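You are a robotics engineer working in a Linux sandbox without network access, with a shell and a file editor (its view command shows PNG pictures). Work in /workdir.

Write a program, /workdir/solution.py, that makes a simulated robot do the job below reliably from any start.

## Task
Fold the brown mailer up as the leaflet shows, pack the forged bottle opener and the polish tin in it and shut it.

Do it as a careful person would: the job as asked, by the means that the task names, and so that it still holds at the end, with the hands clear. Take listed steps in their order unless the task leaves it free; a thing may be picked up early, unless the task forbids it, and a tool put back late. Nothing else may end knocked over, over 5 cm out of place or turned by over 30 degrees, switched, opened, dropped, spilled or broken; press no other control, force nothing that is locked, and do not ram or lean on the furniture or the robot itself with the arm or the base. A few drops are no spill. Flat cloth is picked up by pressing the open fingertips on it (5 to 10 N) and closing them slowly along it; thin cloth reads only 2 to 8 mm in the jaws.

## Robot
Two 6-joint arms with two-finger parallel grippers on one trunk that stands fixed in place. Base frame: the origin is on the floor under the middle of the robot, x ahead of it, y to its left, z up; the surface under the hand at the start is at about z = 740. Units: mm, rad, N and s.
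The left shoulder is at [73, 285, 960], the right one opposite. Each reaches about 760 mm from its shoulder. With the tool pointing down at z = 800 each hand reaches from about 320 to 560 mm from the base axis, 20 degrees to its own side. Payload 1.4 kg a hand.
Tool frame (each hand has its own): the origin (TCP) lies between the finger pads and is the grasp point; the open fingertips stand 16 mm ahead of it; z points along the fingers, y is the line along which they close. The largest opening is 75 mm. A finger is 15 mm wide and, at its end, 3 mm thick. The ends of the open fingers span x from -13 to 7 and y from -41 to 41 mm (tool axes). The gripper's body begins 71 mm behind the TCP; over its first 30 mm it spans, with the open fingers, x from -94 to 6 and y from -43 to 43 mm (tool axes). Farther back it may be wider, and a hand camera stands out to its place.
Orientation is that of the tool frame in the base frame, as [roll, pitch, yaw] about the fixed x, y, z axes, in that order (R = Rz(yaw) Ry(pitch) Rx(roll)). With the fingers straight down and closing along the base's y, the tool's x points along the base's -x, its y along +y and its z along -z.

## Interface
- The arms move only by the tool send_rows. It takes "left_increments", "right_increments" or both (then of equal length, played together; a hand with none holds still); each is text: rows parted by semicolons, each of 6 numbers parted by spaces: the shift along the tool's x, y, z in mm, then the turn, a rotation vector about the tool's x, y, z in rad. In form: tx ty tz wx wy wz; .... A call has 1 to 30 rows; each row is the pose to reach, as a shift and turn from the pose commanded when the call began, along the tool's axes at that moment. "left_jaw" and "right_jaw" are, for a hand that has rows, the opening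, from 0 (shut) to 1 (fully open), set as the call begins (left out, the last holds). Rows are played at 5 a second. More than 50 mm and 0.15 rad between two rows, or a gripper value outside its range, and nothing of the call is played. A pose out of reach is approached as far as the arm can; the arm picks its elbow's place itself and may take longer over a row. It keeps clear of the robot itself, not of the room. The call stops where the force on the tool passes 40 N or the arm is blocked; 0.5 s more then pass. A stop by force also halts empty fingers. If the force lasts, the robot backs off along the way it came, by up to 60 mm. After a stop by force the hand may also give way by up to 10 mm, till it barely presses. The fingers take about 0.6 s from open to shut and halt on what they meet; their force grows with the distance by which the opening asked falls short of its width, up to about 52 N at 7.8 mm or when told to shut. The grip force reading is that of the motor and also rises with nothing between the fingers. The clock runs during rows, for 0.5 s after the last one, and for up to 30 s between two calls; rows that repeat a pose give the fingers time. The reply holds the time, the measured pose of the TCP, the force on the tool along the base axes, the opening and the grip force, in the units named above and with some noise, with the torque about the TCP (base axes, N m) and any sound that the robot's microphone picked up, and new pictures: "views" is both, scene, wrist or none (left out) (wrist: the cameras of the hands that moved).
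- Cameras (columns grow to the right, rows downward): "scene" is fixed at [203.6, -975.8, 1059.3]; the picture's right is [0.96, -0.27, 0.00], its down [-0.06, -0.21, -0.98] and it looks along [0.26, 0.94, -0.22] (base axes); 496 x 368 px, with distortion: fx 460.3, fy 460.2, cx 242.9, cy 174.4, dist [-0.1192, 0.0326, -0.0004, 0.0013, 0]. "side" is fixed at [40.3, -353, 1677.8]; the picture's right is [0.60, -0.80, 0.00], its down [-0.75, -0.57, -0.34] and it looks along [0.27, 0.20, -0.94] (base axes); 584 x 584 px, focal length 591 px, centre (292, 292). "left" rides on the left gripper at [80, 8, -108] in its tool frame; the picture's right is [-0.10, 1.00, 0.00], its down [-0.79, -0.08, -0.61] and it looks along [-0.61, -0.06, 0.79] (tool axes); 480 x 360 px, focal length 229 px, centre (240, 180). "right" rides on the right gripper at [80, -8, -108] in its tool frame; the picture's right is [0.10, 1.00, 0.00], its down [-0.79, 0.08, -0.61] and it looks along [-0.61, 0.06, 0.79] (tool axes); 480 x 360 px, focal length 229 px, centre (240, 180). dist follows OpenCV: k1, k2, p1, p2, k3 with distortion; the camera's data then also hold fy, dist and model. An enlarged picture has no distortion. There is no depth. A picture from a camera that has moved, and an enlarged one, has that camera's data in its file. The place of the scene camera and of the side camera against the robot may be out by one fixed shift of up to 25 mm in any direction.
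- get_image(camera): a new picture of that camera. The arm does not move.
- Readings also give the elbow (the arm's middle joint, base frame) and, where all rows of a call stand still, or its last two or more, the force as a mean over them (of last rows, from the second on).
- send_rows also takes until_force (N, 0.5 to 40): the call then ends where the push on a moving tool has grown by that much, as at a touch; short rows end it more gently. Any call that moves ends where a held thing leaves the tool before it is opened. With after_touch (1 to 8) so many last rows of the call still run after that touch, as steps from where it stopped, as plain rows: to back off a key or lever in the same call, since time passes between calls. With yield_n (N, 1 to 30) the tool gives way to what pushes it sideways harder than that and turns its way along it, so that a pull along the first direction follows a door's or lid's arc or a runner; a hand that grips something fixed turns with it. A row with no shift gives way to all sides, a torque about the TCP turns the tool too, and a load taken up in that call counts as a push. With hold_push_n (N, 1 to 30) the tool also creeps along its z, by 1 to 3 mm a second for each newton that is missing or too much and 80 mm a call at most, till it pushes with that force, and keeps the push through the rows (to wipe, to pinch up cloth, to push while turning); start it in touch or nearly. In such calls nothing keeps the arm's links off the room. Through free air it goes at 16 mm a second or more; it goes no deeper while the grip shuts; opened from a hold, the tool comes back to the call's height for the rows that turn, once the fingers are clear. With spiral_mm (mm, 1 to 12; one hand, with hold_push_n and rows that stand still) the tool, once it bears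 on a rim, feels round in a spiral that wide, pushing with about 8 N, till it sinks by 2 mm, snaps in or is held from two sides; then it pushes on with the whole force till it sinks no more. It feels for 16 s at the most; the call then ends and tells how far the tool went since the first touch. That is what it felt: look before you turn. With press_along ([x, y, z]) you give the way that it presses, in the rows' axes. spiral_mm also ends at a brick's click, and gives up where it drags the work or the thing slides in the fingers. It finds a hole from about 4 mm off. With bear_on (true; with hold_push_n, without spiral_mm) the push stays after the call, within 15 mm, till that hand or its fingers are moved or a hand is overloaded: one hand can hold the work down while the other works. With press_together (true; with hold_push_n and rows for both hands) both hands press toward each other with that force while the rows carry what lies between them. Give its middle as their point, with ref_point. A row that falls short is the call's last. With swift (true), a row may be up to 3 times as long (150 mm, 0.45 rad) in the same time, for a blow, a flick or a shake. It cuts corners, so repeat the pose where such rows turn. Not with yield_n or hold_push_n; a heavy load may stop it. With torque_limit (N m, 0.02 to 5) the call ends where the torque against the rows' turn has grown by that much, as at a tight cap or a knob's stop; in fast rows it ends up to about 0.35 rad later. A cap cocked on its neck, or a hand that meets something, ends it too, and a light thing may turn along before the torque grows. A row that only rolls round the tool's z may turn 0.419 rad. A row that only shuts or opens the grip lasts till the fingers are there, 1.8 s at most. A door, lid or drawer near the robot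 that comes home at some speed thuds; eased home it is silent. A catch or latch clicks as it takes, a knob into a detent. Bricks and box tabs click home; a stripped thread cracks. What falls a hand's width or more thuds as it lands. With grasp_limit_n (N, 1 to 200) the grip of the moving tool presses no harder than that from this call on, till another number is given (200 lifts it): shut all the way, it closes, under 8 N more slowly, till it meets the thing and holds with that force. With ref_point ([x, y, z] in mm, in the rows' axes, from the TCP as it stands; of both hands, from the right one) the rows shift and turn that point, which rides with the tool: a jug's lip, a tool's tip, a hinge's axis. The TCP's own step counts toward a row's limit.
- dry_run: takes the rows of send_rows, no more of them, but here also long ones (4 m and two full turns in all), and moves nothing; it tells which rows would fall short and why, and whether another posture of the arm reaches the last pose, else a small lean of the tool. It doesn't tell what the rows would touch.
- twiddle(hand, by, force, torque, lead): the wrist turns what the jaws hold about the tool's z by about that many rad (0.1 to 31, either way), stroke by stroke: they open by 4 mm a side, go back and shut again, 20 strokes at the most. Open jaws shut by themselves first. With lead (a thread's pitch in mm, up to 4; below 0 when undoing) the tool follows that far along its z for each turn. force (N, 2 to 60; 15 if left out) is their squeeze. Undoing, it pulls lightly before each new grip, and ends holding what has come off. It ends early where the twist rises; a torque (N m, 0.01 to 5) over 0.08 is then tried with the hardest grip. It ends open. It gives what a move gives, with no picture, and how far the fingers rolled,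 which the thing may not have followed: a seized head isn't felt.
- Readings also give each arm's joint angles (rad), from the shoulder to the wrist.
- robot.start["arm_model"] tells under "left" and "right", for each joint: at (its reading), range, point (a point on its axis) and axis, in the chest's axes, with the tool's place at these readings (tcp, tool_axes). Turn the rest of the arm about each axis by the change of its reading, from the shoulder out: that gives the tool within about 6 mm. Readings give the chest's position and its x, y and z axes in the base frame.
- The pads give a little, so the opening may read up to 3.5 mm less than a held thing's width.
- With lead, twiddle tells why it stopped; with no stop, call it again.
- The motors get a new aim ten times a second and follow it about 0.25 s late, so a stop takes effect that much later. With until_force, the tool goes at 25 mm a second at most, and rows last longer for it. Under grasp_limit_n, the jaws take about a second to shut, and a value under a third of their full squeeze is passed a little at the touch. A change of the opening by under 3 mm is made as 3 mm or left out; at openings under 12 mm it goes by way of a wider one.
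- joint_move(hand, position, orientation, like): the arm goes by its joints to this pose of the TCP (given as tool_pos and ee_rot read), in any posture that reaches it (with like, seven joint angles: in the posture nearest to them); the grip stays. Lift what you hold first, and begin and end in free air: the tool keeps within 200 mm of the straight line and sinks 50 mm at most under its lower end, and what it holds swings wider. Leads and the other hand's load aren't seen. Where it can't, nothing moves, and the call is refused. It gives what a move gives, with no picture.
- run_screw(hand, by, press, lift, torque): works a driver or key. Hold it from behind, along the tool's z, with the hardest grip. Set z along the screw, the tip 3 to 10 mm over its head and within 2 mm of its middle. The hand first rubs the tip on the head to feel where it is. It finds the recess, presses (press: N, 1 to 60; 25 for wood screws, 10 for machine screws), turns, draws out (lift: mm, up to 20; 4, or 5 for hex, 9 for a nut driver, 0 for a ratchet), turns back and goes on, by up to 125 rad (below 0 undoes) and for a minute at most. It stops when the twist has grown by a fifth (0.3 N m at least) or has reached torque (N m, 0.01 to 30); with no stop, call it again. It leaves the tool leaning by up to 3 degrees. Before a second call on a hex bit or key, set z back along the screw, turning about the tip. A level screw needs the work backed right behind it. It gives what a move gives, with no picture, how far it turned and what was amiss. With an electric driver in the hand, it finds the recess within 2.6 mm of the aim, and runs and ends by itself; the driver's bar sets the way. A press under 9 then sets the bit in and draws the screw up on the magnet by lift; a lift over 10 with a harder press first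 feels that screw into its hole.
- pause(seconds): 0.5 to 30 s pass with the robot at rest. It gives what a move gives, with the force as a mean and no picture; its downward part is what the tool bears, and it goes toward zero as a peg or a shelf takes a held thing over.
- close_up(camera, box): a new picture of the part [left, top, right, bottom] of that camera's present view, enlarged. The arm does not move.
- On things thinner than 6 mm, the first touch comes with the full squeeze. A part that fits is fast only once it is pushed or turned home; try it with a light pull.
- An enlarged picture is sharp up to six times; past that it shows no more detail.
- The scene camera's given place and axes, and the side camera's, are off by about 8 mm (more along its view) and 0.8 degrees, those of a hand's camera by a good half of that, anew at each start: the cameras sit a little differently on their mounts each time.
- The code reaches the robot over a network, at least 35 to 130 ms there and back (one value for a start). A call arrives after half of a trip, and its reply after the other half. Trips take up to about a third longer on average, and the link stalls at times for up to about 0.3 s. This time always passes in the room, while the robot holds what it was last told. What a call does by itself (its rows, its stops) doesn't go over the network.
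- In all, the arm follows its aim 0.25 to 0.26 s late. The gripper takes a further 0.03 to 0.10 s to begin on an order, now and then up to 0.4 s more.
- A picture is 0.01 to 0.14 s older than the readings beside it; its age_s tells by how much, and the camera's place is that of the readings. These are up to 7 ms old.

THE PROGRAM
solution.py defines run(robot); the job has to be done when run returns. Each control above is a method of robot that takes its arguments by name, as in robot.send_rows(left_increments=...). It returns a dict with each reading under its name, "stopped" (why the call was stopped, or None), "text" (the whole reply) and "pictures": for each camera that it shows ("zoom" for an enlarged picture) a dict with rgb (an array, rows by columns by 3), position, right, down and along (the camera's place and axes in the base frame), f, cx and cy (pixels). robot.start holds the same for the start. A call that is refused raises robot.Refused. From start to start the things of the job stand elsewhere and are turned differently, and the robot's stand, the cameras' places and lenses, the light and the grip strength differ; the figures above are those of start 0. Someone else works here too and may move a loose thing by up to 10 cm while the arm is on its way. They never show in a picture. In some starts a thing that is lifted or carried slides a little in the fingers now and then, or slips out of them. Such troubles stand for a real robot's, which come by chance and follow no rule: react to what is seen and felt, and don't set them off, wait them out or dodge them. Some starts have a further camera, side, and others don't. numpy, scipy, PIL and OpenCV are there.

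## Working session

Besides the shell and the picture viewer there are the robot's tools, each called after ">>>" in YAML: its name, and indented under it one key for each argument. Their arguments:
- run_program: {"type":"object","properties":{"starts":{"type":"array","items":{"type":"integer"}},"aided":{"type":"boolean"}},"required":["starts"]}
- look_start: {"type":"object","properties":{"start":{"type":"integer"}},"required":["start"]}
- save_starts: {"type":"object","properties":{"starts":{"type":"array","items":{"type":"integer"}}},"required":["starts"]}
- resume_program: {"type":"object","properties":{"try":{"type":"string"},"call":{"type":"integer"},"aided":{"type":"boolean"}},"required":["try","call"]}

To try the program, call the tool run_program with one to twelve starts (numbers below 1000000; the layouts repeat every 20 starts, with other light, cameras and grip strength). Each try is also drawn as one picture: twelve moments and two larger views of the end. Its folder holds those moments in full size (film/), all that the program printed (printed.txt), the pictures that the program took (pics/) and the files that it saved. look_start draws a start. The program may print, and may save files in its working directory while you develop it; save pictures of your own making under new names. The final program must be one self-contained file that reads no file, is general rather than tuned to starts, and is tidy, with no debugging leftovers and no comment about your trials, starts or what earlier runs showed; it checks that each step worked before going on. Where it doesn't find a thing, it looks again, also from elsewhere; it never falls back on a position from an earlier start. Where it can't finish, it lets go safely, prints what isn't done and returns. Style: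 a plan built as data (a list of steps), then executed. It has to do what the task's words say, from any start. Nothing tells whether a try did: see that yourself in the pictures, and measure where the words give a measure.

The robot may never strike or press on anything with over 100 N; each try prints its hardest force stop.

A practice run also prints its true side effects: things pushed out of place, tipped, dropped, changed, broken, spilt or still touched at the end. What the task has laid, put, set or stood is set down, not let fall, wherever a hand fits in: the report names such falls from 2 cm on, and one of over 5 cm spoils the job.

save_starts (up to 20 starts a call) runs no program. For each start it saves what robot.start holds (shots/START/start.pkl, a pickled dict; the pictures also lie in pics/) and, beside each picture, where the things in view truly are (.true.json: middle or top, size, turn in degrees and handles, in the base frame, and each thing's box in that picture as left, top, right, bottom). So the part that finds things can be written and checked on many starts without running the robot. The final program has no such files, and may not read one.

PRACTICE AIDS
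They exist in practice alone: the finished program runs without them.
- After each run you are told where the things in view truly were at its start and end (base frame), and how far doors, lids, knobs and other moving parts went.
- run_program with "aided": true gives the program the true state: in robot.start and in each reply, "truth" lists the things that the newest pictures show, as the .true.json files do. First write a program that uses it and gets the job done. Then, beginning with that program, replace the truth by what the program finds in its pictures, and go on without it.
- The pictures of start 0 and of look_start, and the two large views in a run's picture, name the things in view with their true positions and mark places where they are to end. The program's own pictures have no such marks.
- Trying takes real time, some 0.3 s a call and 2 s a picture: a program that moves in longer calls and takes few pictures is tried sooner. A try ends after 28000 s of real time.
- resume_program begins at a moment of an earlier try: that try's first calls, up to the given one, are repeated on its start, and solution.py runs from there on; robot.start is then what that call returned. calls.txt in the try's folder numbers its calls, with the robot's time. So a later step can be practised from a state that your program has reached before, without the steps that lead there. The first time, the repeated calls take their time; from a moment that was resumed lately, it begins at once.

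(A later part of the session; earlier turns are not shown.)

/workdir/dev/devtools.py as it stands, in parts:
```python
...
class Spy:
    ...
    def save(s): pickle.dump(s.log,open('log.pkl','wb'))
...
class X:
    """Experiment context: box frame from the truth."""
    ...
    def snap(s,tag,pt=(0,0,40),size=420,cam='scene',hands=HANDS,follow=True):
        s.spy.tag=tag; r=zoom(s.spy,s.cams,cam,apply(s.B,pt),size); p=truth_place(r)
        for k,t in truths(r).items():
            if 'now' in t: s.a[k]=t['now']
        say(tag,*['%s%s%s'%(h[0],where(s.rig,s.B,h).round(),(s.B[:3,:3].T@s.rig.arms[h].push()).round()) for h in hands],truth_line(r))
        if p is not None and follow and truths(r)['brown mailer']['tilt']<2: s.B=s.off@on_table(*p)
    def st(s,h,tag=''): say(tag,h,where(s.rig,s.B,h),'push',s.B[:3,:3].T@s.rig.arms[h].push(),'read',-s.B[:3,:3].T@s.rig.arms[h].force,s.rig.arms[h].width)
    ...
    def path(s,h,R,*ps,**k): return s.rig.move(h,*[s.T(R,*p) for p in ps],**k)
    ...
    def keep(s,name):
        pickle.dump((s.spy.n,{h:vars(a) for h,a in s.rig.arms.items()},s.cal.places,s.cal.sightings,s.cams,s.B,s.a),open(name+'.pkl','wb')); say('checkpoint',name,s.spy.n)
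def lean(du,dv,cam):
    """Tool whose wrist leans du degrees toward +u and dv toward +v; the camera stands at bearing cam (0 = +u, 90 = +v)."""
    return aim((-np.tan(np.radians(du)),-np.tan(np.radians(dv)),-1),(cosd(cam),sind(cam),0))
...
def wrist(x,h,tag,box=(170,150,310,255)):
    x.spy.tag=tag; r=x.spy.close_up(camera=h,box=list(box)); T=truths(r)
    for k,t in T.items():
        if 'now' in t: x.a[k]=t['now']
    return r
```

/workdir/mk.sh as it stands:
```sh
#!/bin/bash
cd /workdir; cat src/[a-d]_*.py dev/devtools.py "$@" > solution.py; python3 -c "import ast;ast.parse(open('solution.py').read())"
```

```bash
cd /workdir; cat dev/devtools.py; cat dev/x14.py dev/x15.py
```

```text
import pickle, os, time
np.set_printoptions(suppress=True,precision=1,linewidth=170)
class Spy:
    def __init__(s,robot): s._r=robot; s.start=robot.start; s.Refused=robot.Refused; s.log=[('start',{},robot.start,'')]; s.n=0; s.tag=''
    def __getattr__(s,name):
        f=getattr(s._r,name)
        def g(**k):
            s.n+=1
            r=f(**k); s.log.append((name,k,r,s.tag))
            if r.get('stopped') or 'out of reach' in r['text']: say('  !!',s.n,r.get('stopped'),[x for x in r['text'].split('\n') if 'reach' in x])
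            for x in r['text'].split('\n'):
                if 'sound' in x or 'click' in x or 'thud' in x or 'heard' in x: say('  ~~',s.n,x)
            return r
        return g
    def save(s): pickle.dump(s.log,open('log.pkl','wb'))
def say(*a):
    with open('say.txt','a') as f: print(*a,file=f)
def truths(r): return {t['name'].replace('brown mailer ',''):t for t in r.get('truth') or []}
def truth_line(r):
    T=truths(r); m=T.get('brown mailer')
    return (str(m['centre'])+' yaw %g tilt %g | '%(m['yaw'],m['tilt']) if m else '')+', '.join('%s %.0f'%(k.replace('left ','L').replace('right ','R').replace(' wall',''),t['now']) for k,t in sorted(T.items()) if 'now' in t and abs(t['now'])>.9)
def zoom(spy,cams,cam,pt,size):
    p=cams[cam]; d=np.array(pt,float)-p['position']; z=d@p['along']
    x=p['f']*(d@p['right'])/z+p['cx'];y=p['f']*(d@p['down'])/z+p['cy'];w=p['f']*size/z/2
    H,W=p['rgb'].shape[:2]
    return spy.close_up(camera=cam,box=[int(max(0,x-w)),int(max(0,y-w*H/W)),int(min(W,x+w)),int(min(H,y+w*H/W))])
def resume(spy,path):
    n,arms,places,sight,cams=pickle.load(open(path,'rb'))[:5]
    if 'left_joint angles' not in spy.start: spy.start=spy.pause(seconds=.5); n+=1
    rig=Rig(spy)
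    for h,a in rig.arms.items(): a.errors=arms[h]['errors']; a.told=arms[h]['told']; a.aim=arms[h].get('aim',ik(h,a.told,a.q)[0]); a.load=arms[h].get('load',np.zeros(3))
    spy.n=n; cal=Calibration(rig.arms); cal.places=places; cal.sightings=sight
    return rig,cal,cams
def checkpoint(spy,rig,cal,cams,name):
    pickle.dump((spy.n,{h:vars(a) for h,a in rig.arms.items()},cal.places,cal.sightings,cams),open(name+'.pkl','wb')); say('checkpoint',name,spy.n)
def unit(v): return np.array(v,float)/np.linalg.norm(v)
def aim(z,x):
    z=unit(z); x=unit(np.array(x,float)-z*(z@np.array(x,float))); return np.array([x,np.cross(z,x),z]).T
def tip(B,R,p): return B@pose(R,np.array(p,float)-16*R[:,2]+(0,0,6.7*abs(R[2,0])+2.4*abs(R[2,1])))
def sind(a): return np.sin(np.radians(a))
def cosd(a): return np.cos(np.radians(a))
def where(rig,B,h): return apply(inv(B),rig.arms[h].fingertip())
def goto(rig,poses,jaws=None,**k):
    for h,T in poses.items():
        if rig.arms[h].joints_for(T) is None: raise Failed('%s no reach %s %s'%(h,T[:3,3].round(),ik(h,T,rig.arms[h].q,False)[0].round(2).tolist()))
    return rig.play({h:rig.swing(h,[rig.arms[h].joints_for(T)]) for h,T in poses.items()},jaws=jaws,**k)
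PIV={'front wall':(0,-56.4),'back wall':(0,56.4),'left outer wall':(-98.2,0),'right outer wall':(98.2,0)}
def truth_place(r):
    T=truths(r); m=T.get('brown mailer')
    if not m: return None
    P=[((0,0),m['centre'][:2])]+[(p,T[k]['pivot'][:2]) for k,p in PIV.items() if k in T]
    f=least_squares(lambda x:np.r_[np.ravel([apply(on_table(*x),(*p,0))[:2]-q for p,q in P]),x[2]-m['yaw']],[*m['centre'][:2],m['yaw']])
    return f.x
class X:
    """Experiment context: box frame from the truth."""
    def __init__(s,robot,path,origin=(350,-43,-95)):
        s.spy=Spy(robot); s.rig,s.cal,s.cams=resume(s.spy,path); st=pickle.load(open(path,'rb'))
        s.off=on_table(*s.cal.places[0])@inv(on_table(*origin)); s.B=st[5] if len(st)>5 else on_table(*s.cal.places[0]); s.a=st[6] if len(st)>6 else {}
    def snap(s,tag,pt=(0,0,40),size=420,cam='scene',hands=HANDS,follow=True):
        s.spy.tag=tag; r=zoom(s.spy,s.cams,cam,apply(s.B,pt),size); p=truth_place(r)
        for k,t in truths(r).items():
            if 'now' in t: s.a[k]=t['now']
        say(tag,*['%s%s%s'%(h[0],where(s.rig,s.B,h).round(),(s.B[:3,:3].T@s.rig.arms[h].push()).round()) for h in hands],truth_line(r))
        if p is not None and follow and truths(r)['brown mailer']['tilt']<2: s.B=s.off@on_table(*p)
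    def st(s,h,tag=''): say(tag,h,where(s.rig,s.B,h),'push',s.B[:3,:3].T@s.rig.arms[h].push(),'read',-s.B[:3,:3].T@s.rig.arms[h].force,s.rig.arms[h].width)
    def T(s,R,*p): return tip(s.B,R,p) if len(p)==3 else (tip(s.B,R,p[:3]),s.B[:3,:3]@np.array(p[3:],float))
    def go(s,h,R,*p,jaw=None): return goto(s.rig,{h:s.T(R,*p)},None if jaw is None else {h:jaw})
    def path(s,h,R,*ps,**k): return s.rig.move(h,*[s.T(R,*p) for p in ps],**k)
    def press(s,h,R,u,v,f=(0,0,-22),top=3): s.path(h,R,(u,v,top+6),(u,v,top),(u,v,top,0,0,-4),(u,v,top,*f),step=12,rest=2); s.st(h,'press')
    def keep(s,name):
        pickle.dump((s.spy.n,{h:vars(a) for h,a in s.rig.arms.items()},s.cal.places,s.cal.sightings,s.cams,s.B,s.a),open(name+'.pkl','wb')); say('checkpoint',name,s.spy.n)
def lean(du,dv,cam):
    """Tool whose wrist leans du degrees toward +u and dv toward +v; the camera stands at bearing cam (0 = +u, 90 = +v)."""
    return aim((-np.tan(np.radians(du)),-np.tan(np.radians(dv)),-1),(cosd(cam),sind(cam),0))
def rest_of(a): return max(0,.57*(a-12))
def push_arc(a,rest,k,re=52.6,depth=12):
    """(outward, up, force outward, force up) of a fingertip that holds a flap at angle a."""
    M=k*np.radians(max(0,a-max(rest,rest_of(a))))*1000
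    if a<=90: o,w,r=re*cosd(a)+1.5*sind(a)+3.5,max(1,1.5+re*sind(a)-1.5*cosd(a)-depth),re
    else: r=re-depth; o,w=r*cosd(a)+4*sind(a),1.5+r*sind(a)-1.5*cosd(a)
    T=M/r; R=T*.7*abs(cosd(a))*(1 if a<90 else 0)
    return o,w,-T*sind(a)-R*cosd(a),T*cosd(a)-R*sind(a)
def e2(a): return np.array([-cosd(a),sind(a)])
def n2(a): return np.array([-sind(a),-cosd(a)])
def moment(a,k): return k*np.radians(min(a,.43*a+7))*1000
def wall_tip(a,depth=18,face=96,k=.4,rest=0):
    """(inward, up, force inward, force up) for a wall hinged at (0,1.5)."""
    edge=np.array([0,1.5])+52.6*e2(a)+1.5*n2(a); p=edge-depth*e2(max(a,face))-(2.5*max(0,sind(a)),0)
    M=min(moment(a,k),k*np.radians(max(0,a-rest))*1000); r=52.6 if a<face else 52.6-depth
    return p[0],max(p[1],1),M/r*(sind(a) if a>90 else 1/max(sind(a),.6)),min(0,M/r*cosd(a))
def roll_tip(o,e,depth,face=96):
    """(inward, up) for the side flap with outer angle o and elbow angle e."""
    edge=np.array([0,1.5])+53*e2(o)+6.8*e2(o+e/2)+50.5*e2(o+e)+1.5*n2(o+e)
    p=edge-depth*e2(max(o+e,face))
    return p[0],p[1]
def hook(B,R,p,width=0,d=(1,0,0)):
    """Pose with the trailing finger's inner corner (or, shut, the leading outer corner) over p and the lowest corner at p's height."""
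    s=-np.sign(R[:,1]@d); c=np.array([0,s*width/2 if width else -s*2.4,16]); t=np.array(p[:3],float)-R@c
    low=min((R@(a,b*(width/2+2.4),16)+t)[2] for a in (-7,6.5) for b in (-1,1)); t[2]+=p[2]-low
    return (B@pose(R,t),B[:3,:3]@np.array(p[3:] if len(p)>3 else (0,0,0),float))
def wrist(x,h,tag,box=(170,150,310,255)):
    x.spy.tag=tag; r=x.spy.close_up(camera=h,box=list(box)); T=truths(r)
    for k,t in T.items():
        if 'now' in t: x.a[k]=t['now']
    return r
def run(robot):
    x=X(robot,'/workdir/runs/028_start4/ear.pkl'); rig=x.rig
    try:
        W=30
        def M(*ps,**k): rig.move('left',*[hook(x.B,R,p,W) for p in ps],**k)
        def S(t): x.snap(t,(-110,0,50),250,hands=['left']); wrist(x,'left',t,(120,60,360,240))
        def Q(o,e,f,fw=0,depth=3,dy=0,face=90):
            i,w=roll_tip(o,e,depth,face); return (-98.2+i-dy,0,max(w,0),f,0,fw)
        R=lean(-12,-25,270); P=6; D=3
        M((-215,0,40),jaw=W); M((-215,0,5),(-215,0,0,0,0,-D),step=12,rest=2)
        M((-208,0,0,2,0,-D),(-208,0,0,P,0,1-D),step=3,rest=2)
        M((-208,0,2,P,0,0),(-207.5,0,7,P,0,1),Q(2,13,5,1),Q(8,22,5,1),Q(18,30,4),Q(30,38,3),Q(42,45,2),step=6); S('lifted')
        M((-185,0,75),(-215,0,60),step=12,rest=1); S('let go')
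        x.keep('flap')
        RS=lean(0,-25,270)
        x.path('left',RS,(-200,0,90),(-260,0,90),step=25,jaw=75); x.path('left',RS,(-255,0,28),step=20)
        x.path('left',RS,*[Q(o,e,f,fw,18,40,102) for o,e,f,fw in ((20,15,0,0),(30,30,1,0),(42,42,2,0),(55,55,2,0),(66,66,2,0),(76,78,2,-1))],step=10,rest=1); S('76/78')
        x.path('left',RS,*[Q(o,e,f,fw,18,38,102) for o,e,f,fw in ((84,92,2,-2),(89,108,1,-3),(92,125,0,-5))],step=10,rest=1); S('92/125')
        x.keep('over')
        x.path('left',RS,(-99,0,28),(-96,0,24),(-95,0,22),step=15,jaw=0,rest=10,grasp_limit_n=30); x.st('left'); S('pinched')
        x.path('left',RS,(-95,0,22),jaw=30,rest=3); S('opened')
        x.path('left',RS,(-95,0,90),step=20); S('up')
    finally: x.keep('end'); x.spy.save()
def run(robot):
    x=X(robot,'/workdir/runs/031_start4/flap.pkl'); rig=x.rig
    try:
        R=lean(0,-25,270)
        def S(t): x.snap(t,(-110,0,50),250,hands=['left']); wrist(x,'left',t,(150,90,330,225))
        def L(W,*ps,**k): x.path('left',R,*[(p[0]-W/2,0,p[1]-3,*((p[2],0,p[3]) if len(p)>2 else (0,0,0))) for p in ps],jaw=W,**k)
        def Q(o,e,r=33):
            p=np.array([-98.2,1.5])+53*e2(o)+6.8*e2(o+e/2)+r*e2(o+e)+1.5*n2(o+e); return tuple(p)
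        W=50
        L(W,(-175,90),(-225,90),step=25); L(W,(-222,30),step=20)
        L(W,(-200,33),(-185,54,1,0),(-165,72,1,0),(-140,86,2,0),(-112,93,2,0),step=8); S('upright')
        L(W,(*Q(80,45),2,-1),(*Q(84,65),2,-2),(*Q(86,88),1,-3),(*Q(87,110),1,-4),step=8); S('110')
        x.keep('over')
        for e in (122,138,154):
            u,w=Q(89,e); W=u+100; L(W,(u,w,3,-4),step=8); S('%d'%e)
        u,w=Q(90,175); x.path('left',R,(-95,0,w-3,3,0,-2),jaw=0,rest=8,grasp_limit_n=30); x.st('left'); S('pinched')
        x.keep('pinched')
        x.path('left',R,(-95,0,w-3),jaw=25,rest=6); S('opened')
    finally: x.keep('end'); x.spy.save()
```

```bash
cd /workdir; cat src/c_vision.py; cat dev/e5.py dev/shapes.py dev/mock.py sheet.py; cat runs/032_start4/say.txt
```

```text
# ---------------------------------------------------------------- pictures

def camera_pose(picture):
    return pose(np.array([picture['right'], picture['down'], picture['along']]).T, picture['position'])


def sample(image, xy):
    """Image values at these pixels; NaN outside."""
    flat = xy.reshape(-1, xy.shape[-2], 2).astype(np.float32)
    values = cv2.remap(image, flat, None, cv2.INTER_LINEAR, borderMode=cv2.BORDER_CONSTANT, borderValue=np.nan)
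    return values.reshape(xy.shape[:-1])


class View:
    """A hand camera's picture, with the arm's joint angles when it was taken."""

    def __init__(self, hand, q, width, picture):
        self.hand, self.q = hand, q
        self.f, self.centre = picture['f'], np.array([picture['cx'], picture['cy']]) - 0.5
        rgb = cv2.GaussianBlur(picture['rgb'].astype(np.float32), (0, 0), 0.8)
        total = rgb.sum(-1) + 30
        own = self.hand_mask(camera_mount(hand), width, total.shape)
        self.brown, self.green, self.light = (np.where(own, np.nan, a).astype(np.float32) for a in (
            (rgb[..., 0] - rgb[..., 2]) / total, (2 * rgb[..., 1] - rgb[..., 0] - rgb[..., 2]) / total, total / 3))

    def hand_mask(self, mount, width, shape):
        """The pixels that the gripper itself may cover."""
        mask = np.zeros(shape, np.uint8)
        for part in gripper_parts(width)[:5]:
            hull = cv2.convexHull(self.project(mount, part)[0].round().astype(np.int32))
            cv2.fillConvexPoly(mask, hull, 1)
        return cv2.dilate(mask, cv2.getStructuringElement(cv2.MORPH_ELLIPSE, (31, 31))) > 0

    def project(self, camera, points):
        d = (points - camera[:3, 3]) @ camera[:3, :3]
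        return self.f * d[..., :2] / np.maximum(d[..., 2:], 1) + self.centre, d[..., 2]

    def flatten(self, image, camera, points):
        """What the picture shows at these points of the room."""
        xy, depth = self.project(camera, points)
        return np.where(depth > 20, sample(image, np.clip(xy, -9, 9999)), np.nan)


def camera_mount(hand):
    s = SIDE[hand]
    axes = np.array([[-0.0974 * s, 0.9952, 0], [-0.787, -0.077 * s, -0.6122], [-0.6093, -0.0596 * s, 0.7907]])
    return pose(Rotation.from_matrix(axes.T).as_matrix(), (80, 8 * s, -108))


def gripper_parts(width):
    """Corner points of the gripper's convex parts in the tool frame: fingers, body, motor, camera."""
    def slab(x0, x1, y0, y1, z):
        return [(x, y, z) for x in (x0, x1) for y in (y0, y1)]
    w = width / 2
    parts = []
    for s in (1, -1):
        tip, waist = slab(-7, 6.5, s * w, s * (w + 2.5), 16), slab(-28, 7, s * w, s * (w + 7.5), -7)
        parts += [tip + waist, waist + slab(-62, 7, s * w, s * (w + 27), -42) + slab(-75, 7, s * w, s * (w + 27), -62)]
    parts.append(slab(-94, 7, -46, 46, -58) + slab(-94, 7, -46, 46, -80))
    parts.append(slab(-92, -14, -31, 31, -80) + slab(-76, -14, -31, 31, -200))
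    parts.append(slab(70, 102, -22, 22, -100) + slab(70, 102, -22, 22, -134))
    return [np.array(part, float) for part in parts]


def table_grid(step):
    x, y = np.meshgrid(np.arange(60, 820, step), np.arange(-600, 600, step), indexing='ij')
    return np.stack([x, y, np.full(x.shape, TABLE_Z)], -1)


def table_tint(brown):
    """Brownness of the bare table and of the card, from values that hold both."""
    values = brown[np.isfinite(brown)]
    table = np.percentile(values, 25)
    card = values[values > table + 0.06]
    return table, np.median(card) if len(card) > 50 else table + 0.1


def search_blank(view, camera):
    """Rough place of the flat blank by its shape, and how well that fits."""
    step = 6
    grid = table_grid(step)
    brown = view.flatten(view.brown, camera, grid)
    if np.isfinite(brown).sum() < 1000:
        return None, 0.0
    table, card = table_tint(brown)
    vote = np.nan_to_num(np.clip((brown - (table + card) / 2) / (card - table) * 4, -1, 1)).astype(np.float32)
    vote = cv2.copyMakeBorder(vote, 50, 50, 50, 50, cv2.BORDER_CONSTANT, value=0)
    x, y = np.meshgrid(*[np.arange(-50, 51) * step] * 2, indexing='ij')
    shape = on_blank(x, y).astype(np.float32)
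    shape = 1.8 * shape - 0.8 * cv2.dilate(shape, cv2.getStructuringElement(cv2.MORPH_ELLIPSE, (13, 13)))
    best = (0.0, None)
    for yaw in range(-180, 180, 4):
        turned = cv2.warpAffine(shape, cv2.getRotationMatrix2D((50, 50), yaw, 1), (101, 101))
        _, score, _, (col, row) = cv2.minMaxLoc(cv2.matchTemplate(vote, turned, cv2.TM_CCORR))
        if score > best[0]:
            best = (score, on_table(*grid[row, col, :2], yaw))
    return best[1], best[0] / np.abs(shape).sum()


def find_edges(view, camera, points, normals, reach):
    """For outline points of card against the table, the nearest such edge in the picture."""
    xy, depth = view.project(camera, points)
    along = view.project(camera, points + np.cross((0, 0, 1), normals))[0] - xy
    across = along[:, ::-1] * (1, -1) / (np.linalg.norm(along, axis=1)[:, None] + 1e-9)
    across *= np.sign(((view.project(camera, points + normals)[0] - xy) * across).sum(1))[:, None]
    offsets = np.arange(-reach - 3, reach + 3.01, 0.5)
    lines = np.clip(xy[:, None] + offsets[None, :, None] * across[:, None], -9, 9999)
    brown = sample(view.brown, lines)
    drop = brown[:, :-6] - brown[:, 6:]
    seen = (depth > 30) & np.isfinite(drop[:, len(offsets) // 2 - 3])
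    drop, offsets, rows = np.nan_to_num(drop), offsets[3:-3], np.arange(len(xy))
    k = (drop * (1 - 0.3 * np.abs(offsets) / reach)).argmax(1)
    found = seen & (drop[rows, k] > 0.035) & (k > 2) & (k < len(offsets) - 3)
    k = np.clip(k, 3, len(offsets) - 4)
    weights = np.stack([np.maximum(drop[rows, k + j] - 0.6 * drop[rows, k], 0) for j in range(-3, 4)], 1)
    offset = offsets[k] + weights @ (np.arange(-3, 4) * 0.5) / (weights.sum(1) + 1e-9)
    return seen, found, xy + offset[:, None] * across, across


def fit_camera(view, camera, reach):
    """Pose of the camera in the flat blank's frame and the root of its information, or None."""
    x = np.zeros(6)
    for span, scale in ((30, 8), (30, 6), (20, 4), (10, 2), (6, 1), (4, 0.5), (3, 0.5)):
        if span > reach:
            continue
        now = camera @ nudge(x)
        points = FLAT_POINTS.copy()
        points[:, 2] = np.where(((now[:3, 3] - points) * FLAT_NORMALS).sum(1) > 0, 0.8, CARD)
        seen, found, xy, across = find_edges(view, now, points, FLAT_NORMALS, span)
        if found.sum() < 40:
            return None
        points, xy, across = points[found], xy[found], across[found]
        fit = least_squares(lambda x: np.r_[((view.project(camera @ nudge(x), points)[0] - xy) * across).sum(1),
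                                            x * scale / 30], x, loss='cauchy', f_scale=scale, max_nfev=15)
        x = fit.x
    good = (np.abs(fit.fun[:-6]) < 0.8).sum()
    if good < max(50, 0.7 * seen.sum()):
        return None
    spread = np.linalg.inv(fit.jac.T @ fit.jac) + 0.3 ** 2 * np.eye(6)
    return camera @ nudge(x), np.linalg.cholesky(np.linalg.inv(spread)).T


def calibrate(rig):
    cal=Calibration(rig.arms)
    def go(poses):
        rig.play({h:rig.swing(h,[rig.arms[h].joints_for(T)]) for h,T in poses.items()},rest=2,look=True)
        return rig.views()
    def mirror(x,y,z,yaw,pitch,roll,y0=0):
        return {h:pose(rz(-s*yaw)@ry(-pitch)@rx(-s*roll)@DOWN,(x,y0+s*y,z)) for h,s in SIDE.items()}
    views=go(mirror(300,170,1020,25,5,0))+go(mirror(380,230,980,80,0,0))
    found=[]
    for v in views:
        C=rig.arms[v.hand].camera(v.q); B,score=search_blank(v,C)
        f=fit_camera(v,inv(B)@C,30) if B is not None else None
        say(v.hand,place_of(B),round(score,2),f is not None)
        if f: found.append((score,v,B,f))
    found.sort(key=lambda a:-a[0])
    cal.places.append(place_of(found[0][2]))
    for score,v,B,f in found:
        if abs(wrap(place_of(B)[2]-cal.places[0][2]))<20: cal.add(v,*f)
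    cal.solve()
    mid=apply(on_table(*cal.places[0]),(0,40,0)); x0=np.clip(mid[0],300,450); y0=mid[1]*.7
    for x,y,z,yaw,pitch,roll in [(0,150,130,60,0,0),(40,130,110,110,10,-10),(0,140,100,20,-5,30),(-40,150,110,-30,10,20),(20,130,120,70,30,-25),(20,140,120,0,25,0),(-20,130,90,90,-20,20),(0,130,90,45,0,0)]:
        P=mirror(x0+x,y,740+z,yaw,pitch,roll,y0); P={h:T for h,T in P.items() if rig.arms[h].joints_for(T) is not None}
        if not P: continue
        for v in go(P):
            B=on_table(*cal.places[0]); C=inv(B)@rig.arms[v.hand].camera(v.q)
            f=fit_camera(v,C,20)
            if f: cal.add(v,*f)
            say(v.hand,twist(inv(C)@f[0]) if f else None)
        cal.solve()
    say(cal.places,'\n',rig.arms['left'].errors,'\n',rig.arms['right'].errors)
    return cal
def run(robot):
    spy=Spy(robot)
    try:
        rig=Rig(spy); cal=calibrate(rig)
        pickle.dump((spy.n,{h:vars(a) for h,a in rig.arms.items()},cal.places,cal.sightings,robot.start['pictures']),open('state.pkl','wb'))
    finally: spy.save()
def hand_spheres(width):
    w=width/2; S=[]
    for s in (1,-1):
        S+=[(x,s*(w+1),13,3) for x in (-4,4)]+[(x,s*(w+3),0,4.5) for x in (-17,-7,3)]+[(x,s*(w+6),-17,7) for x in (-30,-15,0)]+[(x,s*(w+13),-42,13) for x in (-50,-28,-6)]
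    S+=[(x,y,-69,11) for x in np.linspace(-83,-4,5) for y in np.linspace(-35,35,5)]
    S+=[(-44,0,z,32) for z in (-105,-135,-166)]
    S+=[(x,0,z,r) for x,z,r in ((0,-100,12),(25,-104,12),(50,-108,12),(72,-112,16),(90,-117,18))]
    return np.array(S,float)
def spheres(h,q,width):
    frames,axes,points=chain(h,q); T=frames[-1]@TOOL_ZERO; H=hand_spheres(width)
    S=[np.c_[apply(T,H[:,:3]),H[:,3]]]
    for a,b,r,n in ((points[1],points[2],42,6),(points[2],apply(frames[2],(140,0,324)),42,3),(apply(frames[2],(140,0,324)),points[3],32,7),(points[3],points[4],38,3)):
        S.append(np.c_[np.linspace(a,b,n),np.full(n,r)])
    return np.vstack(S+[np.r_[apply(frames[3],(399,0,379)),30]])
def gap(A,B): return (np.linalg.norm(A[:,None,:3]-B[None,:,:3],axis=2)-A[:,None,3]-B[None,:,3]).min()
def plate_gap(S):
    S=S[S[:,2]<960]
    return (np.hypot(np.maximum(S[:,0]-160,0),np.maximum(S[:,2]-856,0))-S[:,3]).min()
"""Kinematic stand-in for the robot: lints a dev program for reach and clearances."""
import sys,pickle,glob,runpy,os,numpy as np
from scipy.spatial.transform import Rotation
G=runpy.run_path('/workdir/solution.py'); globals().update({k:v for k,v in G.items() if not k.startswith('__')})
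exec(open('/workdir/dev/shapes.py').read())
class Mock:
    class Refused(Exception): pass
    def __init__(s,r):
        s.q={h:np.delete(r[h+'_joint angles'],2) for h in HANDS}; s.T={h:fk(h,s.q[h]) for h in HANDS}; s.w={h:r[h+'_width'] for h in HANDS}; s.pics=r.get('pictures') or {}; s.n=0; s.t=0; s.start=s.reply()
    def reply(s):
        r={'stopped':None,'text':'','pictures':{},'t':s.t}
        for h in HANDS:
            r.update({h+'_tool_pos':s.T[h][:3,3],h+'_ee_rot':Rotation.from_matrix(s.T[h][:3,:3]).as_euler('xyz'),h+'_joint angles':np.insert(s.q[h],2,0),h+'_width':s.w[h],h+'_contact_force':[0,0,40],h+'_finger_force':0})
        return r
    def send_rows(s,**k):
        s.n+=1; rows={h:[np.array(x.split(),float) for x in k[h+'_increments'].split(';')] for h in HANDS if h+'_increments' in k}
        T0=dict(s.T); worst={}
        for h in rows:
            if h+'_jaw' in k: s.w[h]=k[h+'_jaw']*75
        for i in range(len(next(iter(rows.values())))):
            s.t+=.2
            for h in rows:
                T=T0[h]@pose(rotv(rows[h][i][3:]),rows[h][i][:3]); d=inv(s.T[h])@T
                if np.linalg.norm(d[:3,3])>50 or np.linalg.norm(logr(d[:3,:3]))>.15: print(s.n,'ROW TOO LONG',h,i)
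                s.T[h]=T; s.q[h],e=ik(h,T,s.q[h])
                if e>1: worst['reach '+h]=-e
            S={h:spheres(h,s.q[h],s.w[h]) for h in HANDS}
            for name,d in [('arms',gap(S['left'],S['right']))]+[('plate '+h,plate_gap(S[h])) for h in rows]:
                if d<(24 if name=='arms' else 8): worst[name]=min(worst.get(name,99),round(d))
        s.t+=.6
        if worst: print('call',s.n,worst,{h:s.T[h][:3,3].round() for h in rows})
        return s.reply()
    def __getattr__(s,n): return lambda **k:s.reply()
d=sorted(glob.glob('/workdir/runs/%s*'%sys.argv[1]))[-1]; L=pickle.load(open(d+'/log.pkl','rb'))
os.makedirs('/tmp/m',exist_ok=True); os.chdir('/tmp/m')
if os.path.exists('say.txt'): os.remove('say.txt')
i=int(sys.argv[2])
while 'left_joint angles' not in L[i][2]: i-=1
m=Mock(L[i][2])
try: run(m)
except G['Failed'] as e:
    import traceback; print('FAILED',e,[f.line[:150] for f in traceback.extract_tb(e.__traceback__) if f.name=='run'])
print('ok',m.n,'calls',round(m.t),'s')
import sys,pickle,glob,cv2,numpy as np
def sheet(run,cols=4,sel=None,w=470,cams=None):
    d=sorted(glob.glob('/workdir/runs/%s*'%run))[-1]; L=pickle.load(open(d+'/log.pkl','rb')); ims=[]
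    for i,(n,k,r,tag) in enumerate(L):
        if i==0: continue
        for c,p in (r.get('pictures') or {}).items():
            if cams and c not in cams: continue
            im=p['rgb'][:,:,::-1].astype('f4'); im=np.clip(im*125/im.mean()*.85,0,255).astype('u1'); s=w/im.shape[1]; im=cv2.resize(im,None,fx=s,fy=s,interpolation=cv2.INTER_AREA)
            H=int(w*.75); o=np.zeros((H,w,3),'u1'); a=max(0,(im.shape[0]-H)//2); im=im[a:a+H]; o[:im.shape[0],:im.shape[1]]=im[:,:w]
            cv2.putText(o,'%d %s'%(len(ims),tag),(3,14),0,.5,(0,255,255),1); ims.append(o)
    print(d,len(ims))
    if sel: ims=[ims[i] for i in sel if -len(ims)<=i<len(ims)]
    while len(ims)%cols: ims.append(ims[0]*0)
    cv2.imwrite('/workdir/w/o.png',np.vstack([np.hstack(ims[i:i+cols]) for i in range(0,len(ims),cols)]))
if __name__=='__main__':
    a=sys.argv; sheet(a[1],int(a[2]) if len(a)>2 else 4,list(eval(a[3])) if len(a)>3 and a[3] else None,int(a[4]) if len(a)>4 else 400,a[5].split(',') if len(a)>5 else None)
upright l[-131.   -2.   93.][0. 0. 0.] [347.0, -42.0, 741.0] yaw -95 tilt 0 | front 78, Lfront ear 86, Linner 7, Louter 79, Lwall top 13
110 l[-85.   1.  51.][-0. -1. -3.] [347.0, -42.0, 741.0] yaw -95 tilt 0 | front 77, Lfront ear 105, Linner 54, Louter 93, Lwall top 56
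checkpoint over 114
122 l[-77.   1.  43.][ 2.  0. -4.] [347.0, -42.0, 741.0] yaw -95 tilt 0 | front 77, Lfront ear 100, Linner 68, Louter 92, Lwall top 54
138 l[-82.   1.  36.][ 3.  1. -6.] [347.0, -42.0, 741.0] yaw -95 tilt 0 | front 77, Lfront ear 96, Linner 90, Louter 92, Lwall top 50
  !! 121 stopped in row 2 (left hand): the held thing left the tool; the commanded pose is now the measured one []
154 l[-86.   3.  30.][ 0.  0. -1.] [347.0, -42.0, 741.0] yaw -96 tilt 0 | front 78, Lfront ear 92, Linner 110, Louter 90, Lwall top 44
 left [-91.9   2.4  25.8] push [ 3.3  1.2 -6.8] read [  3.6   2.4 -13.4] 8.9
pinched l[-92.   2.  26.][ 3.  1. -7.] [347.0, -43.0, 741.0] yaw -96 tilt 0 | front 80, Lfront ear 90, Linner 124, Louter 91, Lwall top 54
checkpoint pinched 126
opened l[-86.   4.  27.][-1.  1. -4.] [347.0, -42.0, 741.0] yaw -96 tilt 0 | front 80, Lfront ear 89, Linner 112, Louter 89, Lwall top 45
checkpoint end 129
```

View /workdir/w/z_leaf.png

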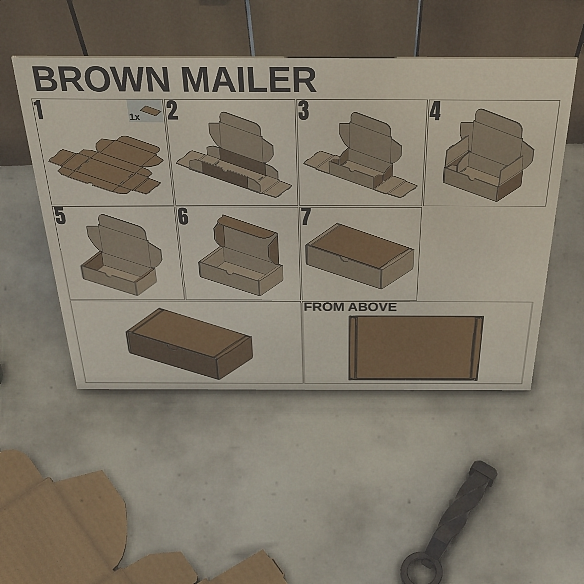

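View /workdir/w/o.png

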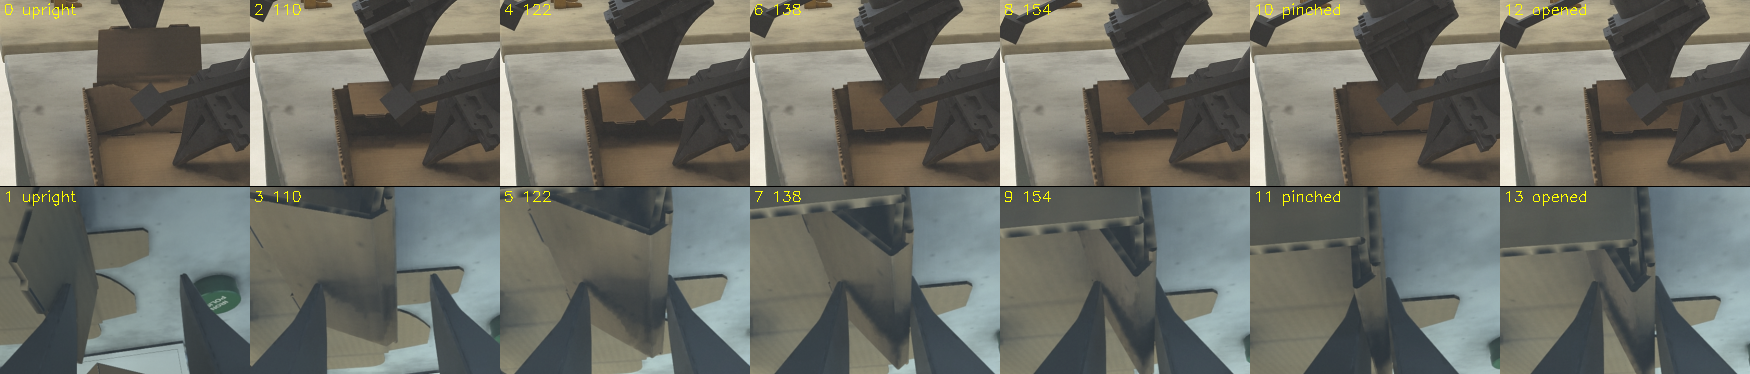

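```bash
cd /workdir; cat > dev/x16.py <<'E'
def run(robot):
    x=X(robot,'/workdir/runs/032_start4/pinched.pkl'); rig=x.rig
    try:
        R=lean(0,-25,270)
        def S(t): x.snap(t,(-100,0,30),160,hands=['left']); wrist(x,'left',t,(190,110,290,185))
        for f,w in ((10,21),(16,19),(22,17),(28,15)):
            x.path('left',R,(-94,0,w,0,0,-f),rest=4); x.st('left'); S('down %d'%f)
        x.path('left',R,(-94,0,17,0,0,-14),jaw=0,rest=8,grasp_limit_n=6); x.st('left'); S('loose')
        x.path('left',R,(-94,0,17),jaw=25,rest=6); S('opened')
    finally: x.keep('end'); x.spy.save()
E
./mk.sh dev/x16.py
```

```text
(no output)
```

>>> resume_program:
  try: "032_start4"
  call: 126
  aided: true

```text
start 4: the program ran to its end; ended at 205 s after 18 calls; force stops 0; side effects: wares box is still touched; wares box left inner is still touched; picture: runs/033_start4/film.png
truly, at the start (base frame, mm): brown mailer middle [350.0, -43.0, 741.0], turned -95.0 degrees; forged bottle opener middle [582.0, -356.0, 750.0], turned -98.0 degrees; brown mailer inside top [354.0, -43.0, 743.0], turned -95.0 degrees; polish tin middle [524.0, 154.0, 750.0], turned -44.0 degrees; brown mailer left inner wall middle [365.0, 141.0, 741.0], turned to 0.0 degrees (shut 90.0, open 0.0); brown mailer right inner wall middle [335.0, -227.0, 741.0], turned to 0.0 degrees (shut 90.0, open 0.0); brown mailer left wall top middle [362.0, 111.0, 741.0], turned to 0.0 degrees (shut 90.0, open 0.0); brown mailer right wall top middle [337.0, -197.0, 741.0], turned to 0.0 degrees (shut 90.0, open 0.0); brown mailer left front ear middle [278.0, 83.0, 741.0], turned to -0.0 degrees (shut 90.0, open 0.0); brown mailer left outer wall middle [360.0, 82.0, 741.0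], turned to -0.0 degrees (shut 90.0, open 0.0); brown mailer right front ear middle [259.0, -156.0, 741.0], turned to -0.0 degrees (shut 90.0, open 0.0); brown mailer right outer wall middle [340.0, -168.0, 741.0], turned to -0.0 degrees (shut 90.0, open 0.0); brown mailer left back ear middle [441.0, 70.0, 741.0], turned to 0.0 degrees (shut 90.0, open 0.0)
truly, at the end (base frame, mm): brown mailer middle [347.0, -42.0, 741.0], turned -96.0 degrees; forged bottle opener middle [582.0, -356.0, 750.0], turned -98.0 degrees; brown mailer inside top [351.0, -42.0, 743.0], turned -96.0 degrees; polish tin middle [524.0, 154.0, 750.0], turned -44.0 degrees; brown mailer left inner wall middle [355.0, 43.0, 774.0], turned to 110.4 degrees (shut 90.0, open 0.0); brown mailer left outer wall middle [356.0, 56.0, 768.0], turned to 89.2 degrees (shut 90.0, open 0.0); brown mailer left wall top middle [356.0, 54.0, 797.0], turned to 52.2 degrees (shut 90.0, open 0.0); brown mailer left front ear middle [321.0, 56.0, 770.0], turned to 89.3 degrees (shut 90.0, open 0.0); brown mailer back wall middle [429.0, -50.0, 742.0], turned to 0.0 degrees (shut 90.0, open 0.0); brown mailer front wall middle [287.0, -36.0, 767.0], turned to 81.9 degrees (shut 90.0, open 0.0); brown mailer left back ear middle [440.0, 69.0, 742.0], turned to 0.0 degrees (shut 90.0, open 0.0); brown mailer right outer wall middle [334.0, -166.0, 742.0], turned to 0.4 degrees (shut 90.0, open 0.0); brown mailer right back ear middle [416.0, -169.0, 742.0], turned to 0.6 degrees (shut 90.0, open 0.0); brown mailer right front ear middle [275.0, -155.0, 766.0], turned to -0.7 degrees (shut 90.0, open 0.0); brown mailer right wall top middle [332.0, -196.0, 742.0], turned to -0.0 degrees (shut 90.0, open 0.0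); brown mailer lid middle [510.0, -58.0, 742.0], turned to -0.0 degrees (shut 90.0, open 0.0)
truly, parts that move: brown mailer left inner wall turns from 90 (shut) to 0 (open) degrees: 0 at the start, 0 to 124.1 on the way, 110.4 at the end; brown mailer right inner wall turns from 90 (shut) to 0 (open) degrees: 0 at the start, 0 to 0 on the way, 0 at the end; brown mailer left wall top turns from 90 (shut) to 0 (open) degrees: 0 at the start, 0 to 62.1 on the way, 52.2 at the end; brown mailer right wall top turns from 90 (shut) to 0 (open) degrees: 0 at the start, 0 to 0 on the way, -0 at the end; brown mailer left front ear turns from 90 (shut) to 0 (open) degrees: -0 at the start, -0 to 104.8 on the way, 89.3 at the end; brown mailer left outer wall turns from 90 (shut) to 0 (open) degrees: -0 at the start, -0 to 93.4 on the way, 89.2 at the end; brown mailer right front ear turns from 90 (shut) to 0 (open) degrees: -0 at the start, -0.8 to -0 on the way, -0.7 at the end; brown mailer right outer wall turns from 90 (shut) to 0 (open) degrees: -0 at the start, -0 to 0.9 on the way, 0.4 at the end
```

```bash
cd /workdir; cat runs/033*/say.txt; python3 sheet.py 033 6 '[0,2,4,6,8,10,1,3,5,7,9,11]' 300
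```

```text
 left [-90.4   5.2  26.8] push [-0.6 -1.2 -9.8] read [  0.6   0.1 -16.6] 8.4
down 10 l[-90.   5.  27.][ -1.  -1. -10.] [347.0, -43.0, 741.0] yaw -96 tilt 0 | front 80, Lfront ear 90, Linner 122, Louter 90, Lwall top 57
 left [-92.2   4.6  24.9] push [ -0.3  -1.2 -15.9] read [  1.2   2.5 -25.4] 8.4
down 16 l[-92.   5.  25.][ -0.  -1. -16.] [347.0, -43.0, 741.0] yaw -96 tilt 0 | front 81, Lfront ear 90, Linner 121, Louter 90, Lwall top 58
 left [-93.6   4.   19.9] push [ -1.   -3.  -16.3] read [  1.4   2.9 -31.1] 8.4
down 22 l[-94.   4.  20.][ -1.  -3. -16.] [347.0, -43.0, 741.0] yaw -96 tilt 0 | front 82, Lfront ear 90, Linner 119, Louter 90, Lwall top 60
 left [-91.7   6.2  16.3] push [ -2.3  -5.5 -16.2] read [  0.2   0.3 -32.2] 8.4
down 28 l[-92.   6.  16.][ -2.  -6. -16.] [347.0, -43.0, 741.0] yaw -96 tilt 0 | front 82, Lfront ear 90, Linner 118, Louter 90, Lwall top 62
 left [-91.2   6.7  19.5] push [-1.4 -4.  -6. ] read [  1.4   1.9 -15.5] 8.4
loose l[-91.   7.  19.][-1. -4. -6.] [347.0, -43.0, 741.0] yaw -96 tilt 0 | front 82, Lfront ear 90, Linner 118, Louter 90, Lwall top 62
opened l[-90.  -2.  18.][-2. -0.  3.] [347.0, -42.0, 741.0] yaw -96 tilt 0 | front 82, Lfront ear 89, Linner 110, Louter 89, Lwall top 52
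checkpoint end 144
/workdir/runs/033_start4 12
```

View /workdir/w/o.png

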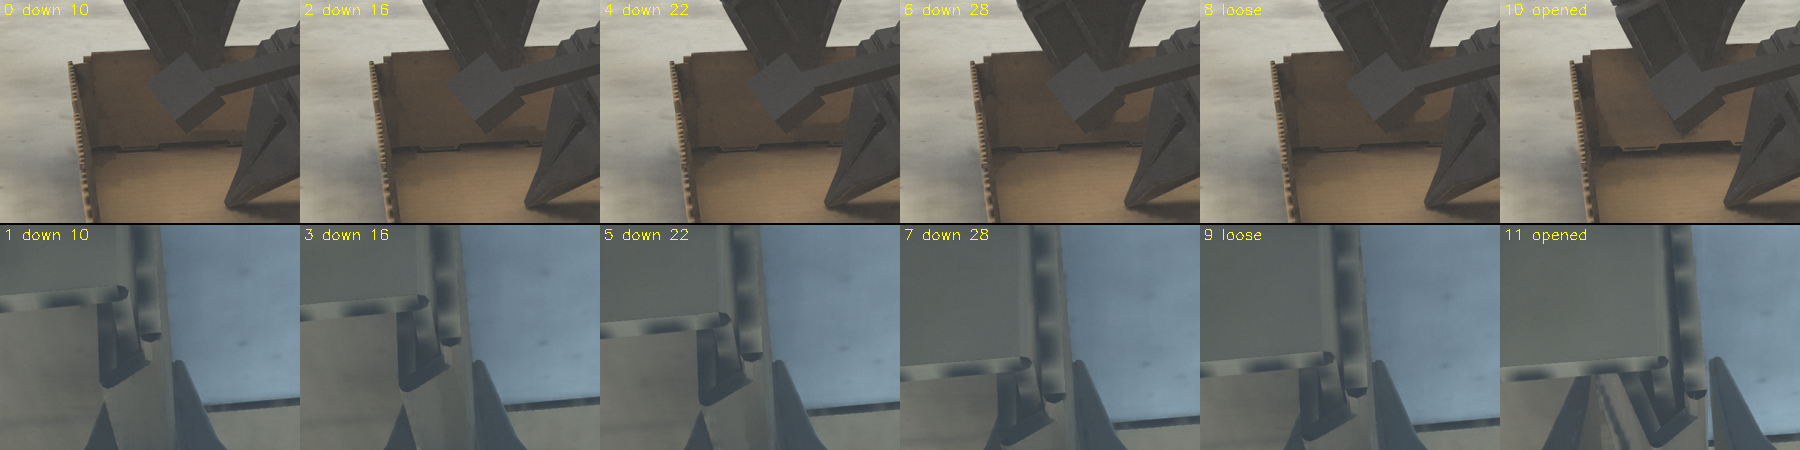

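```bash
cd /workdir; cat dev/x5.py dev/x9.py dev/x11.py; cat runs/031*/say.txt | head -20
```

```text
def run(robot):
    x=X(robot,'/workdir/runs/008_start4/state.pkl'); rig=x.rig
    try:
        RH=lean(40,20,-60); U=-25
        x.go('left',lean(0,0,180),-130,-116,60,jaw=0); x.go('right',RH,160,5,80,jaw=0); x.go('right',RH,10,5,30); x.press('right',RH,10,5,(0,-5,-24))
        for lu,lv,P,top in ((0,0,10,18),(0,0,16,18),(0,-10,10,18),(0,-10,16,18),(-20,0,16,18),(-20,-10,16,18),(0,-18,16,18),(0,-6,16,62)):
            RW=lean(lu,lv,180)
            x.path('left',RW,(U,-116,30),(U,-116,6),(U,-116,0,0,0,-2),step=12,rest=2); x.st('left')
            x.path('left',RW,(U,-110,0,0,4,-2),step=3,rest=2); x.st('left')
            arc=lambda a,f,r=55:(U,-56.4-r*cosd(a),52.6*sind(a),0,f*cosd(a*.5),-f*sind(a*.5)+(3 if a else -1))
            x.path('left',RW,arc(0,P),step=5,rest=2); x.st('left')
            x.path('left',RW,*[arc(a,P*min(1,1.5-a/60)) for a in (4,10,18,28,40,52,62) if a<=top],step=15,rest=1); x.snap('%s'%((lu,lv,P),),hands=['left'])
            x.path('left',RW,(U,-120,52*sind(top)),step=20,rest=0)
        x.snap('released',hands=['left'])
        x.path('left',RW,(-25,-112,15),(-25,-95,20),(-25,-80,30),step=10,rest=1); x.snap('again',hands=['left'])
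        for v in (-58,-40):
            x.path('left',RW,(-25,v,30),step=10,rest=3); x.st('left'); x.snap('at %d'%v,hands=[])
            x.path('left',RW,(-25,-105,30),step=15,rest=1); x.snap('back',hands=[])
        x.keep('b')
    finally: x.spy.save()
def run(robot):
    x=X(robot,'/workdir/runs/022_start4/b.pkl'); rig=x.rig
    try:
        RH=lean(40,20,-60); RW=lean(-20,-6,190); U=-25
        x.path('right',RH,(10,5,3),(10,5,25),(10,15,25),step=12); x.press('right',RH,10,15,(0,-3,-24))
        def P(a,rest):
            i,w,fi,fw=wall_tip(a,rest=rest); return (U,-56.4+i,w,0,fi,fw)
        S=lambda t,h=['left']:x.snap(t,(-80,-30,30),320,hands=h)
        x.path('left',RW,(U,-112,25),P(30,35),step=12)
        x.path('left',RW,*[P(a,35) for a in np.linspace(30,128,11)],step=15,rest=2); S('at 128')
        x.spy.pause(seconds=10); S('10 s')
        x.path('left',RW,*[P(a,70) for a in np.linspace(128,50,7)],step=15,rest=1); S('back')
        a=x.a.get('front wall',72)
        def E(f,off=7,r=38):
            F=panel_frames({'front':a,'left front ear':f})['left front ear']; return tuple(apply(F,(-94.8-r,-56.4-22,1.5-off)))
        p=E(-25,12)
        x.path('left',RW,(U,-100,70),(*p[:2],70),p,step=20)
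        x.path('left',RW,*[E(f) for f in np.linspace(-10,165,13)],step=15,rest=2); S('ear 165')
        x.path('left',RW,*[E(f) for f in np.linspace(150,60,6)],step=20,rest=1); S('ear back')
        x.path('left',RW,(*E(60)[:2],80),step=20)
        x.keep('ear')
        RS=lean(-8,-25,270)
        x.go('left',RS,-216,0,60)
        x.path('left',RS,(-216,0,6),(-216,0,0,0,0,-2),step=12,rest=2); x.st('left')
        x.path('left',RS,(-209.5,0,0,3,0,-2),step=3,rest=2); x.st('left')
        def Q(o,e,f,fw=0,depth=3,dy=0):
            i,w=roll_tip(o,e,depth); return (-98.2+i-2.5-dy,0,max(w,0),f,0,fw)
        x.path('left',RS,Q(0,0,8,-1),step=5,rest=2); x.st('left')
        x.path('left',RS,Q(2,5,8,2),Q(5,12,7,2),Q(11,22,5,1),Q(20,30,4),Q(32,40,3),Q(45,50,2),step=15,rest=1); S('lifted')
        x.path('left',RS,(-215,0,70),step=20,rest=1); S('let go')
        x.keep('flap')
        RS=lean(0,-25,270)
        x.path('left',RS,(-260,0,60),(-255,0,32),step=20,jaw=75)
        x.path('left',RS,*[Q(o,e,f,fw,15,37.5) for o,e,f,fw in ((20,15,0,0),(30,30,1,0),(42,42,2,0),(55,55,2,0),(66,66,2,0),(76,78,2,-1))],step=15,rest=1); S('76/78')
        x.path('left',RS,*[Q(o,e,f,fw,15,36) for o,e,f,fw in ((84,92,2,-2),(89,108,1,-3),(92,125,0,-5))],step=15,rest=1); S('92/125')
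        x.keep('over')
        x.path('left',RS,(-99,0,28),(-96,0,22),(-95,0,20),step=15,jaw=0,rest=5,grasp_limit_n=30); x.st('left'); S('pinched')
        x.path('left',RS,(-95,0,20),jaw=30,rest=3); S('opened')
        x.path('left',RS,(-95,0,90),step=20); S('up')
    finally: x.spy.save()
def run(robot):
    x=X(robot,'/workdir/runs/026_start4/ear.pkl'); rig=x.rig
    try:
        S=lambda t,h=['left']:x.snap(t,(-80,-10,40),320,hands=h)
        RE=lean(-45,0,270); a=83
        def E(f,off=7,r=44):
            F=panel_frames({'front':a,'left front ear':f})['left front ear']; return tuple(apply(F,(-94.8-r,-56.4-14,1.5-off)))
        p=E(-25,14)
        x.go('left',RE,*p[:2],70); x.path('left',RE,p,step=20)
        x.path('left',RE,*[E(f) for f in np.linspace(-10,70,6)],step=15,rest=1); S('ear 70')
        x.path('left',RE,*[E(f) for f in np.linspace(85,155,6)],step=15,rest=2); S('ear 155')
        x.path('left',RE,*[E(f) for f in np.linspace(140,50,6)],step=20,rest=1); S('ear back')
        x.path('left',RE,(-140,-25,70),step=20)
        x.keep('ear')
        RS=lean(-12,-25,270)
        def M(*ps,**k): rig.move('left',*[hook(x.B,RS,p,W) for p in ps],**k)
        W=30
        M((-215,0,40),jaw=W); M((-215,0,5),(-215,0,0,0,0,-3),step=12,rest=2)
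        M((-208,0,0,2,0,-3),(-208,0,0,6,0,-2),step=3,rest=2); x.st('left')
        def Q(o,e,f,fw=0,depth=3,dy=0,face=90):
            i,w=roll_tip(o,e,depth,face); return (-98.2+i-dy,0,max(w,0),f,0,fw)
        M((-208,0,2,6,0,0),(-207.5,0,7,6,0,1),Q(2,13,5,1),Q(8,22,5,1),Q(18,30,4),Q(30,38,3),Q(42,45,2),step=15,rest=1); S('lifted')
        M((-185,0,75),(-215,0,60),step=20,rest=1); S('let go')
        x.keep('flap')
        RS=lean(0,-25,270)
        x.path('left',RS,(-200,0,90),(-260,0,90),step=25,jaw=75); x.path('left',RS,(-255,0,28),step=20)
        x.path('left',RS,*[Q(o,e,f,fw,18,40,102) for o,e,f,fw in ((20,15,0,0),(30,30,1,0),(42,42,2,0),(55,55,2,0),(66,66,2,0),(76,78,2,-1))],step=15,rest=1); S('76/78')
        x.path('left',RS,*[Q(o,e,f,fw,18,38,102) for o,e,f,fw in ((84,92,2,-2),(89,108,1,-3),(92,125,0,-5))],step=15,rest=1); S('92/125')
        x.keep('over')
        x.path('left',RS,(-99,0,28),(-96,0,24),(-95,0,22),step=15,jaw=0,rest=10,grasp_limit_n=30); x.st('left'); S('pinched')
        x.path('left',RS,(-95,0,22),jaw=30,rest=3); S('opened')
        x.path('left',RS,(-95,0,90),step=20); S('up')
    finally: x.spy.save()
lifted l[-126.   -2.   96.][ 0. -0.  1.] [348.0, -42.0, 741.0] yaw -95 tilt 0 | front 78, Lfront ear 79, Linner 9, Louter 54, Lwall top 15
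let go l[-199.   -3.   67.][ 1.  2. -5.] [347.0, -42.0, 741.0] yaw -95 tilt 0 | front 78, Lfront ear 79, Louter 23, Lwall top 6
checkpoint flap 106
76/78 l[-115.    0.   79.][ 1.  0. -2.] [347.0, -42.0, 741.0] yaw -95 tilt 0 | front 78, Lfront ear 110, Linner 11, Louter 94, Lwall top 30
92/125 l[-89.   8.  46.][-3. -2. -4.] [347.0, -42.0, 741.0] yaw -95 tilt 0 | front 76, Lfront ear 112, Linner 77, Louter 96, Lwall top 34
checkpoint over 114
 left [-98.3   0.3  25.3] push [ 1.3  0.4 -1.4] read [ 1.8  0.1 -2.1] 34.6
pinched l[-98.   0.  25.][ 1.  0. -1.] [347.0, -42.0, 741.0] yaw -95 tilt 0 | front 75, Lfront ear 84, Linner 42, Louter 72, Lwall top 20
opened l[-99.   0.  25.][ 1.  0. -0.] [347.0, -42.0, 741.0] yaw -95 tilt 0 | front 75, Lfront ear 84, Linner 42, Louter 72, Lwall top 20
up l[-110.  -23.   75.][ 1.  2. 14.] [331.0, -41.0, 763.0] yaw -90 tilt 9 | back 3, front 75, Lfront ear 86, Linner 7, Louter 81, Lwall top 8, lid 2, Rback ear 4, Router 3, Rwall top 4
checkpoint end 123
```

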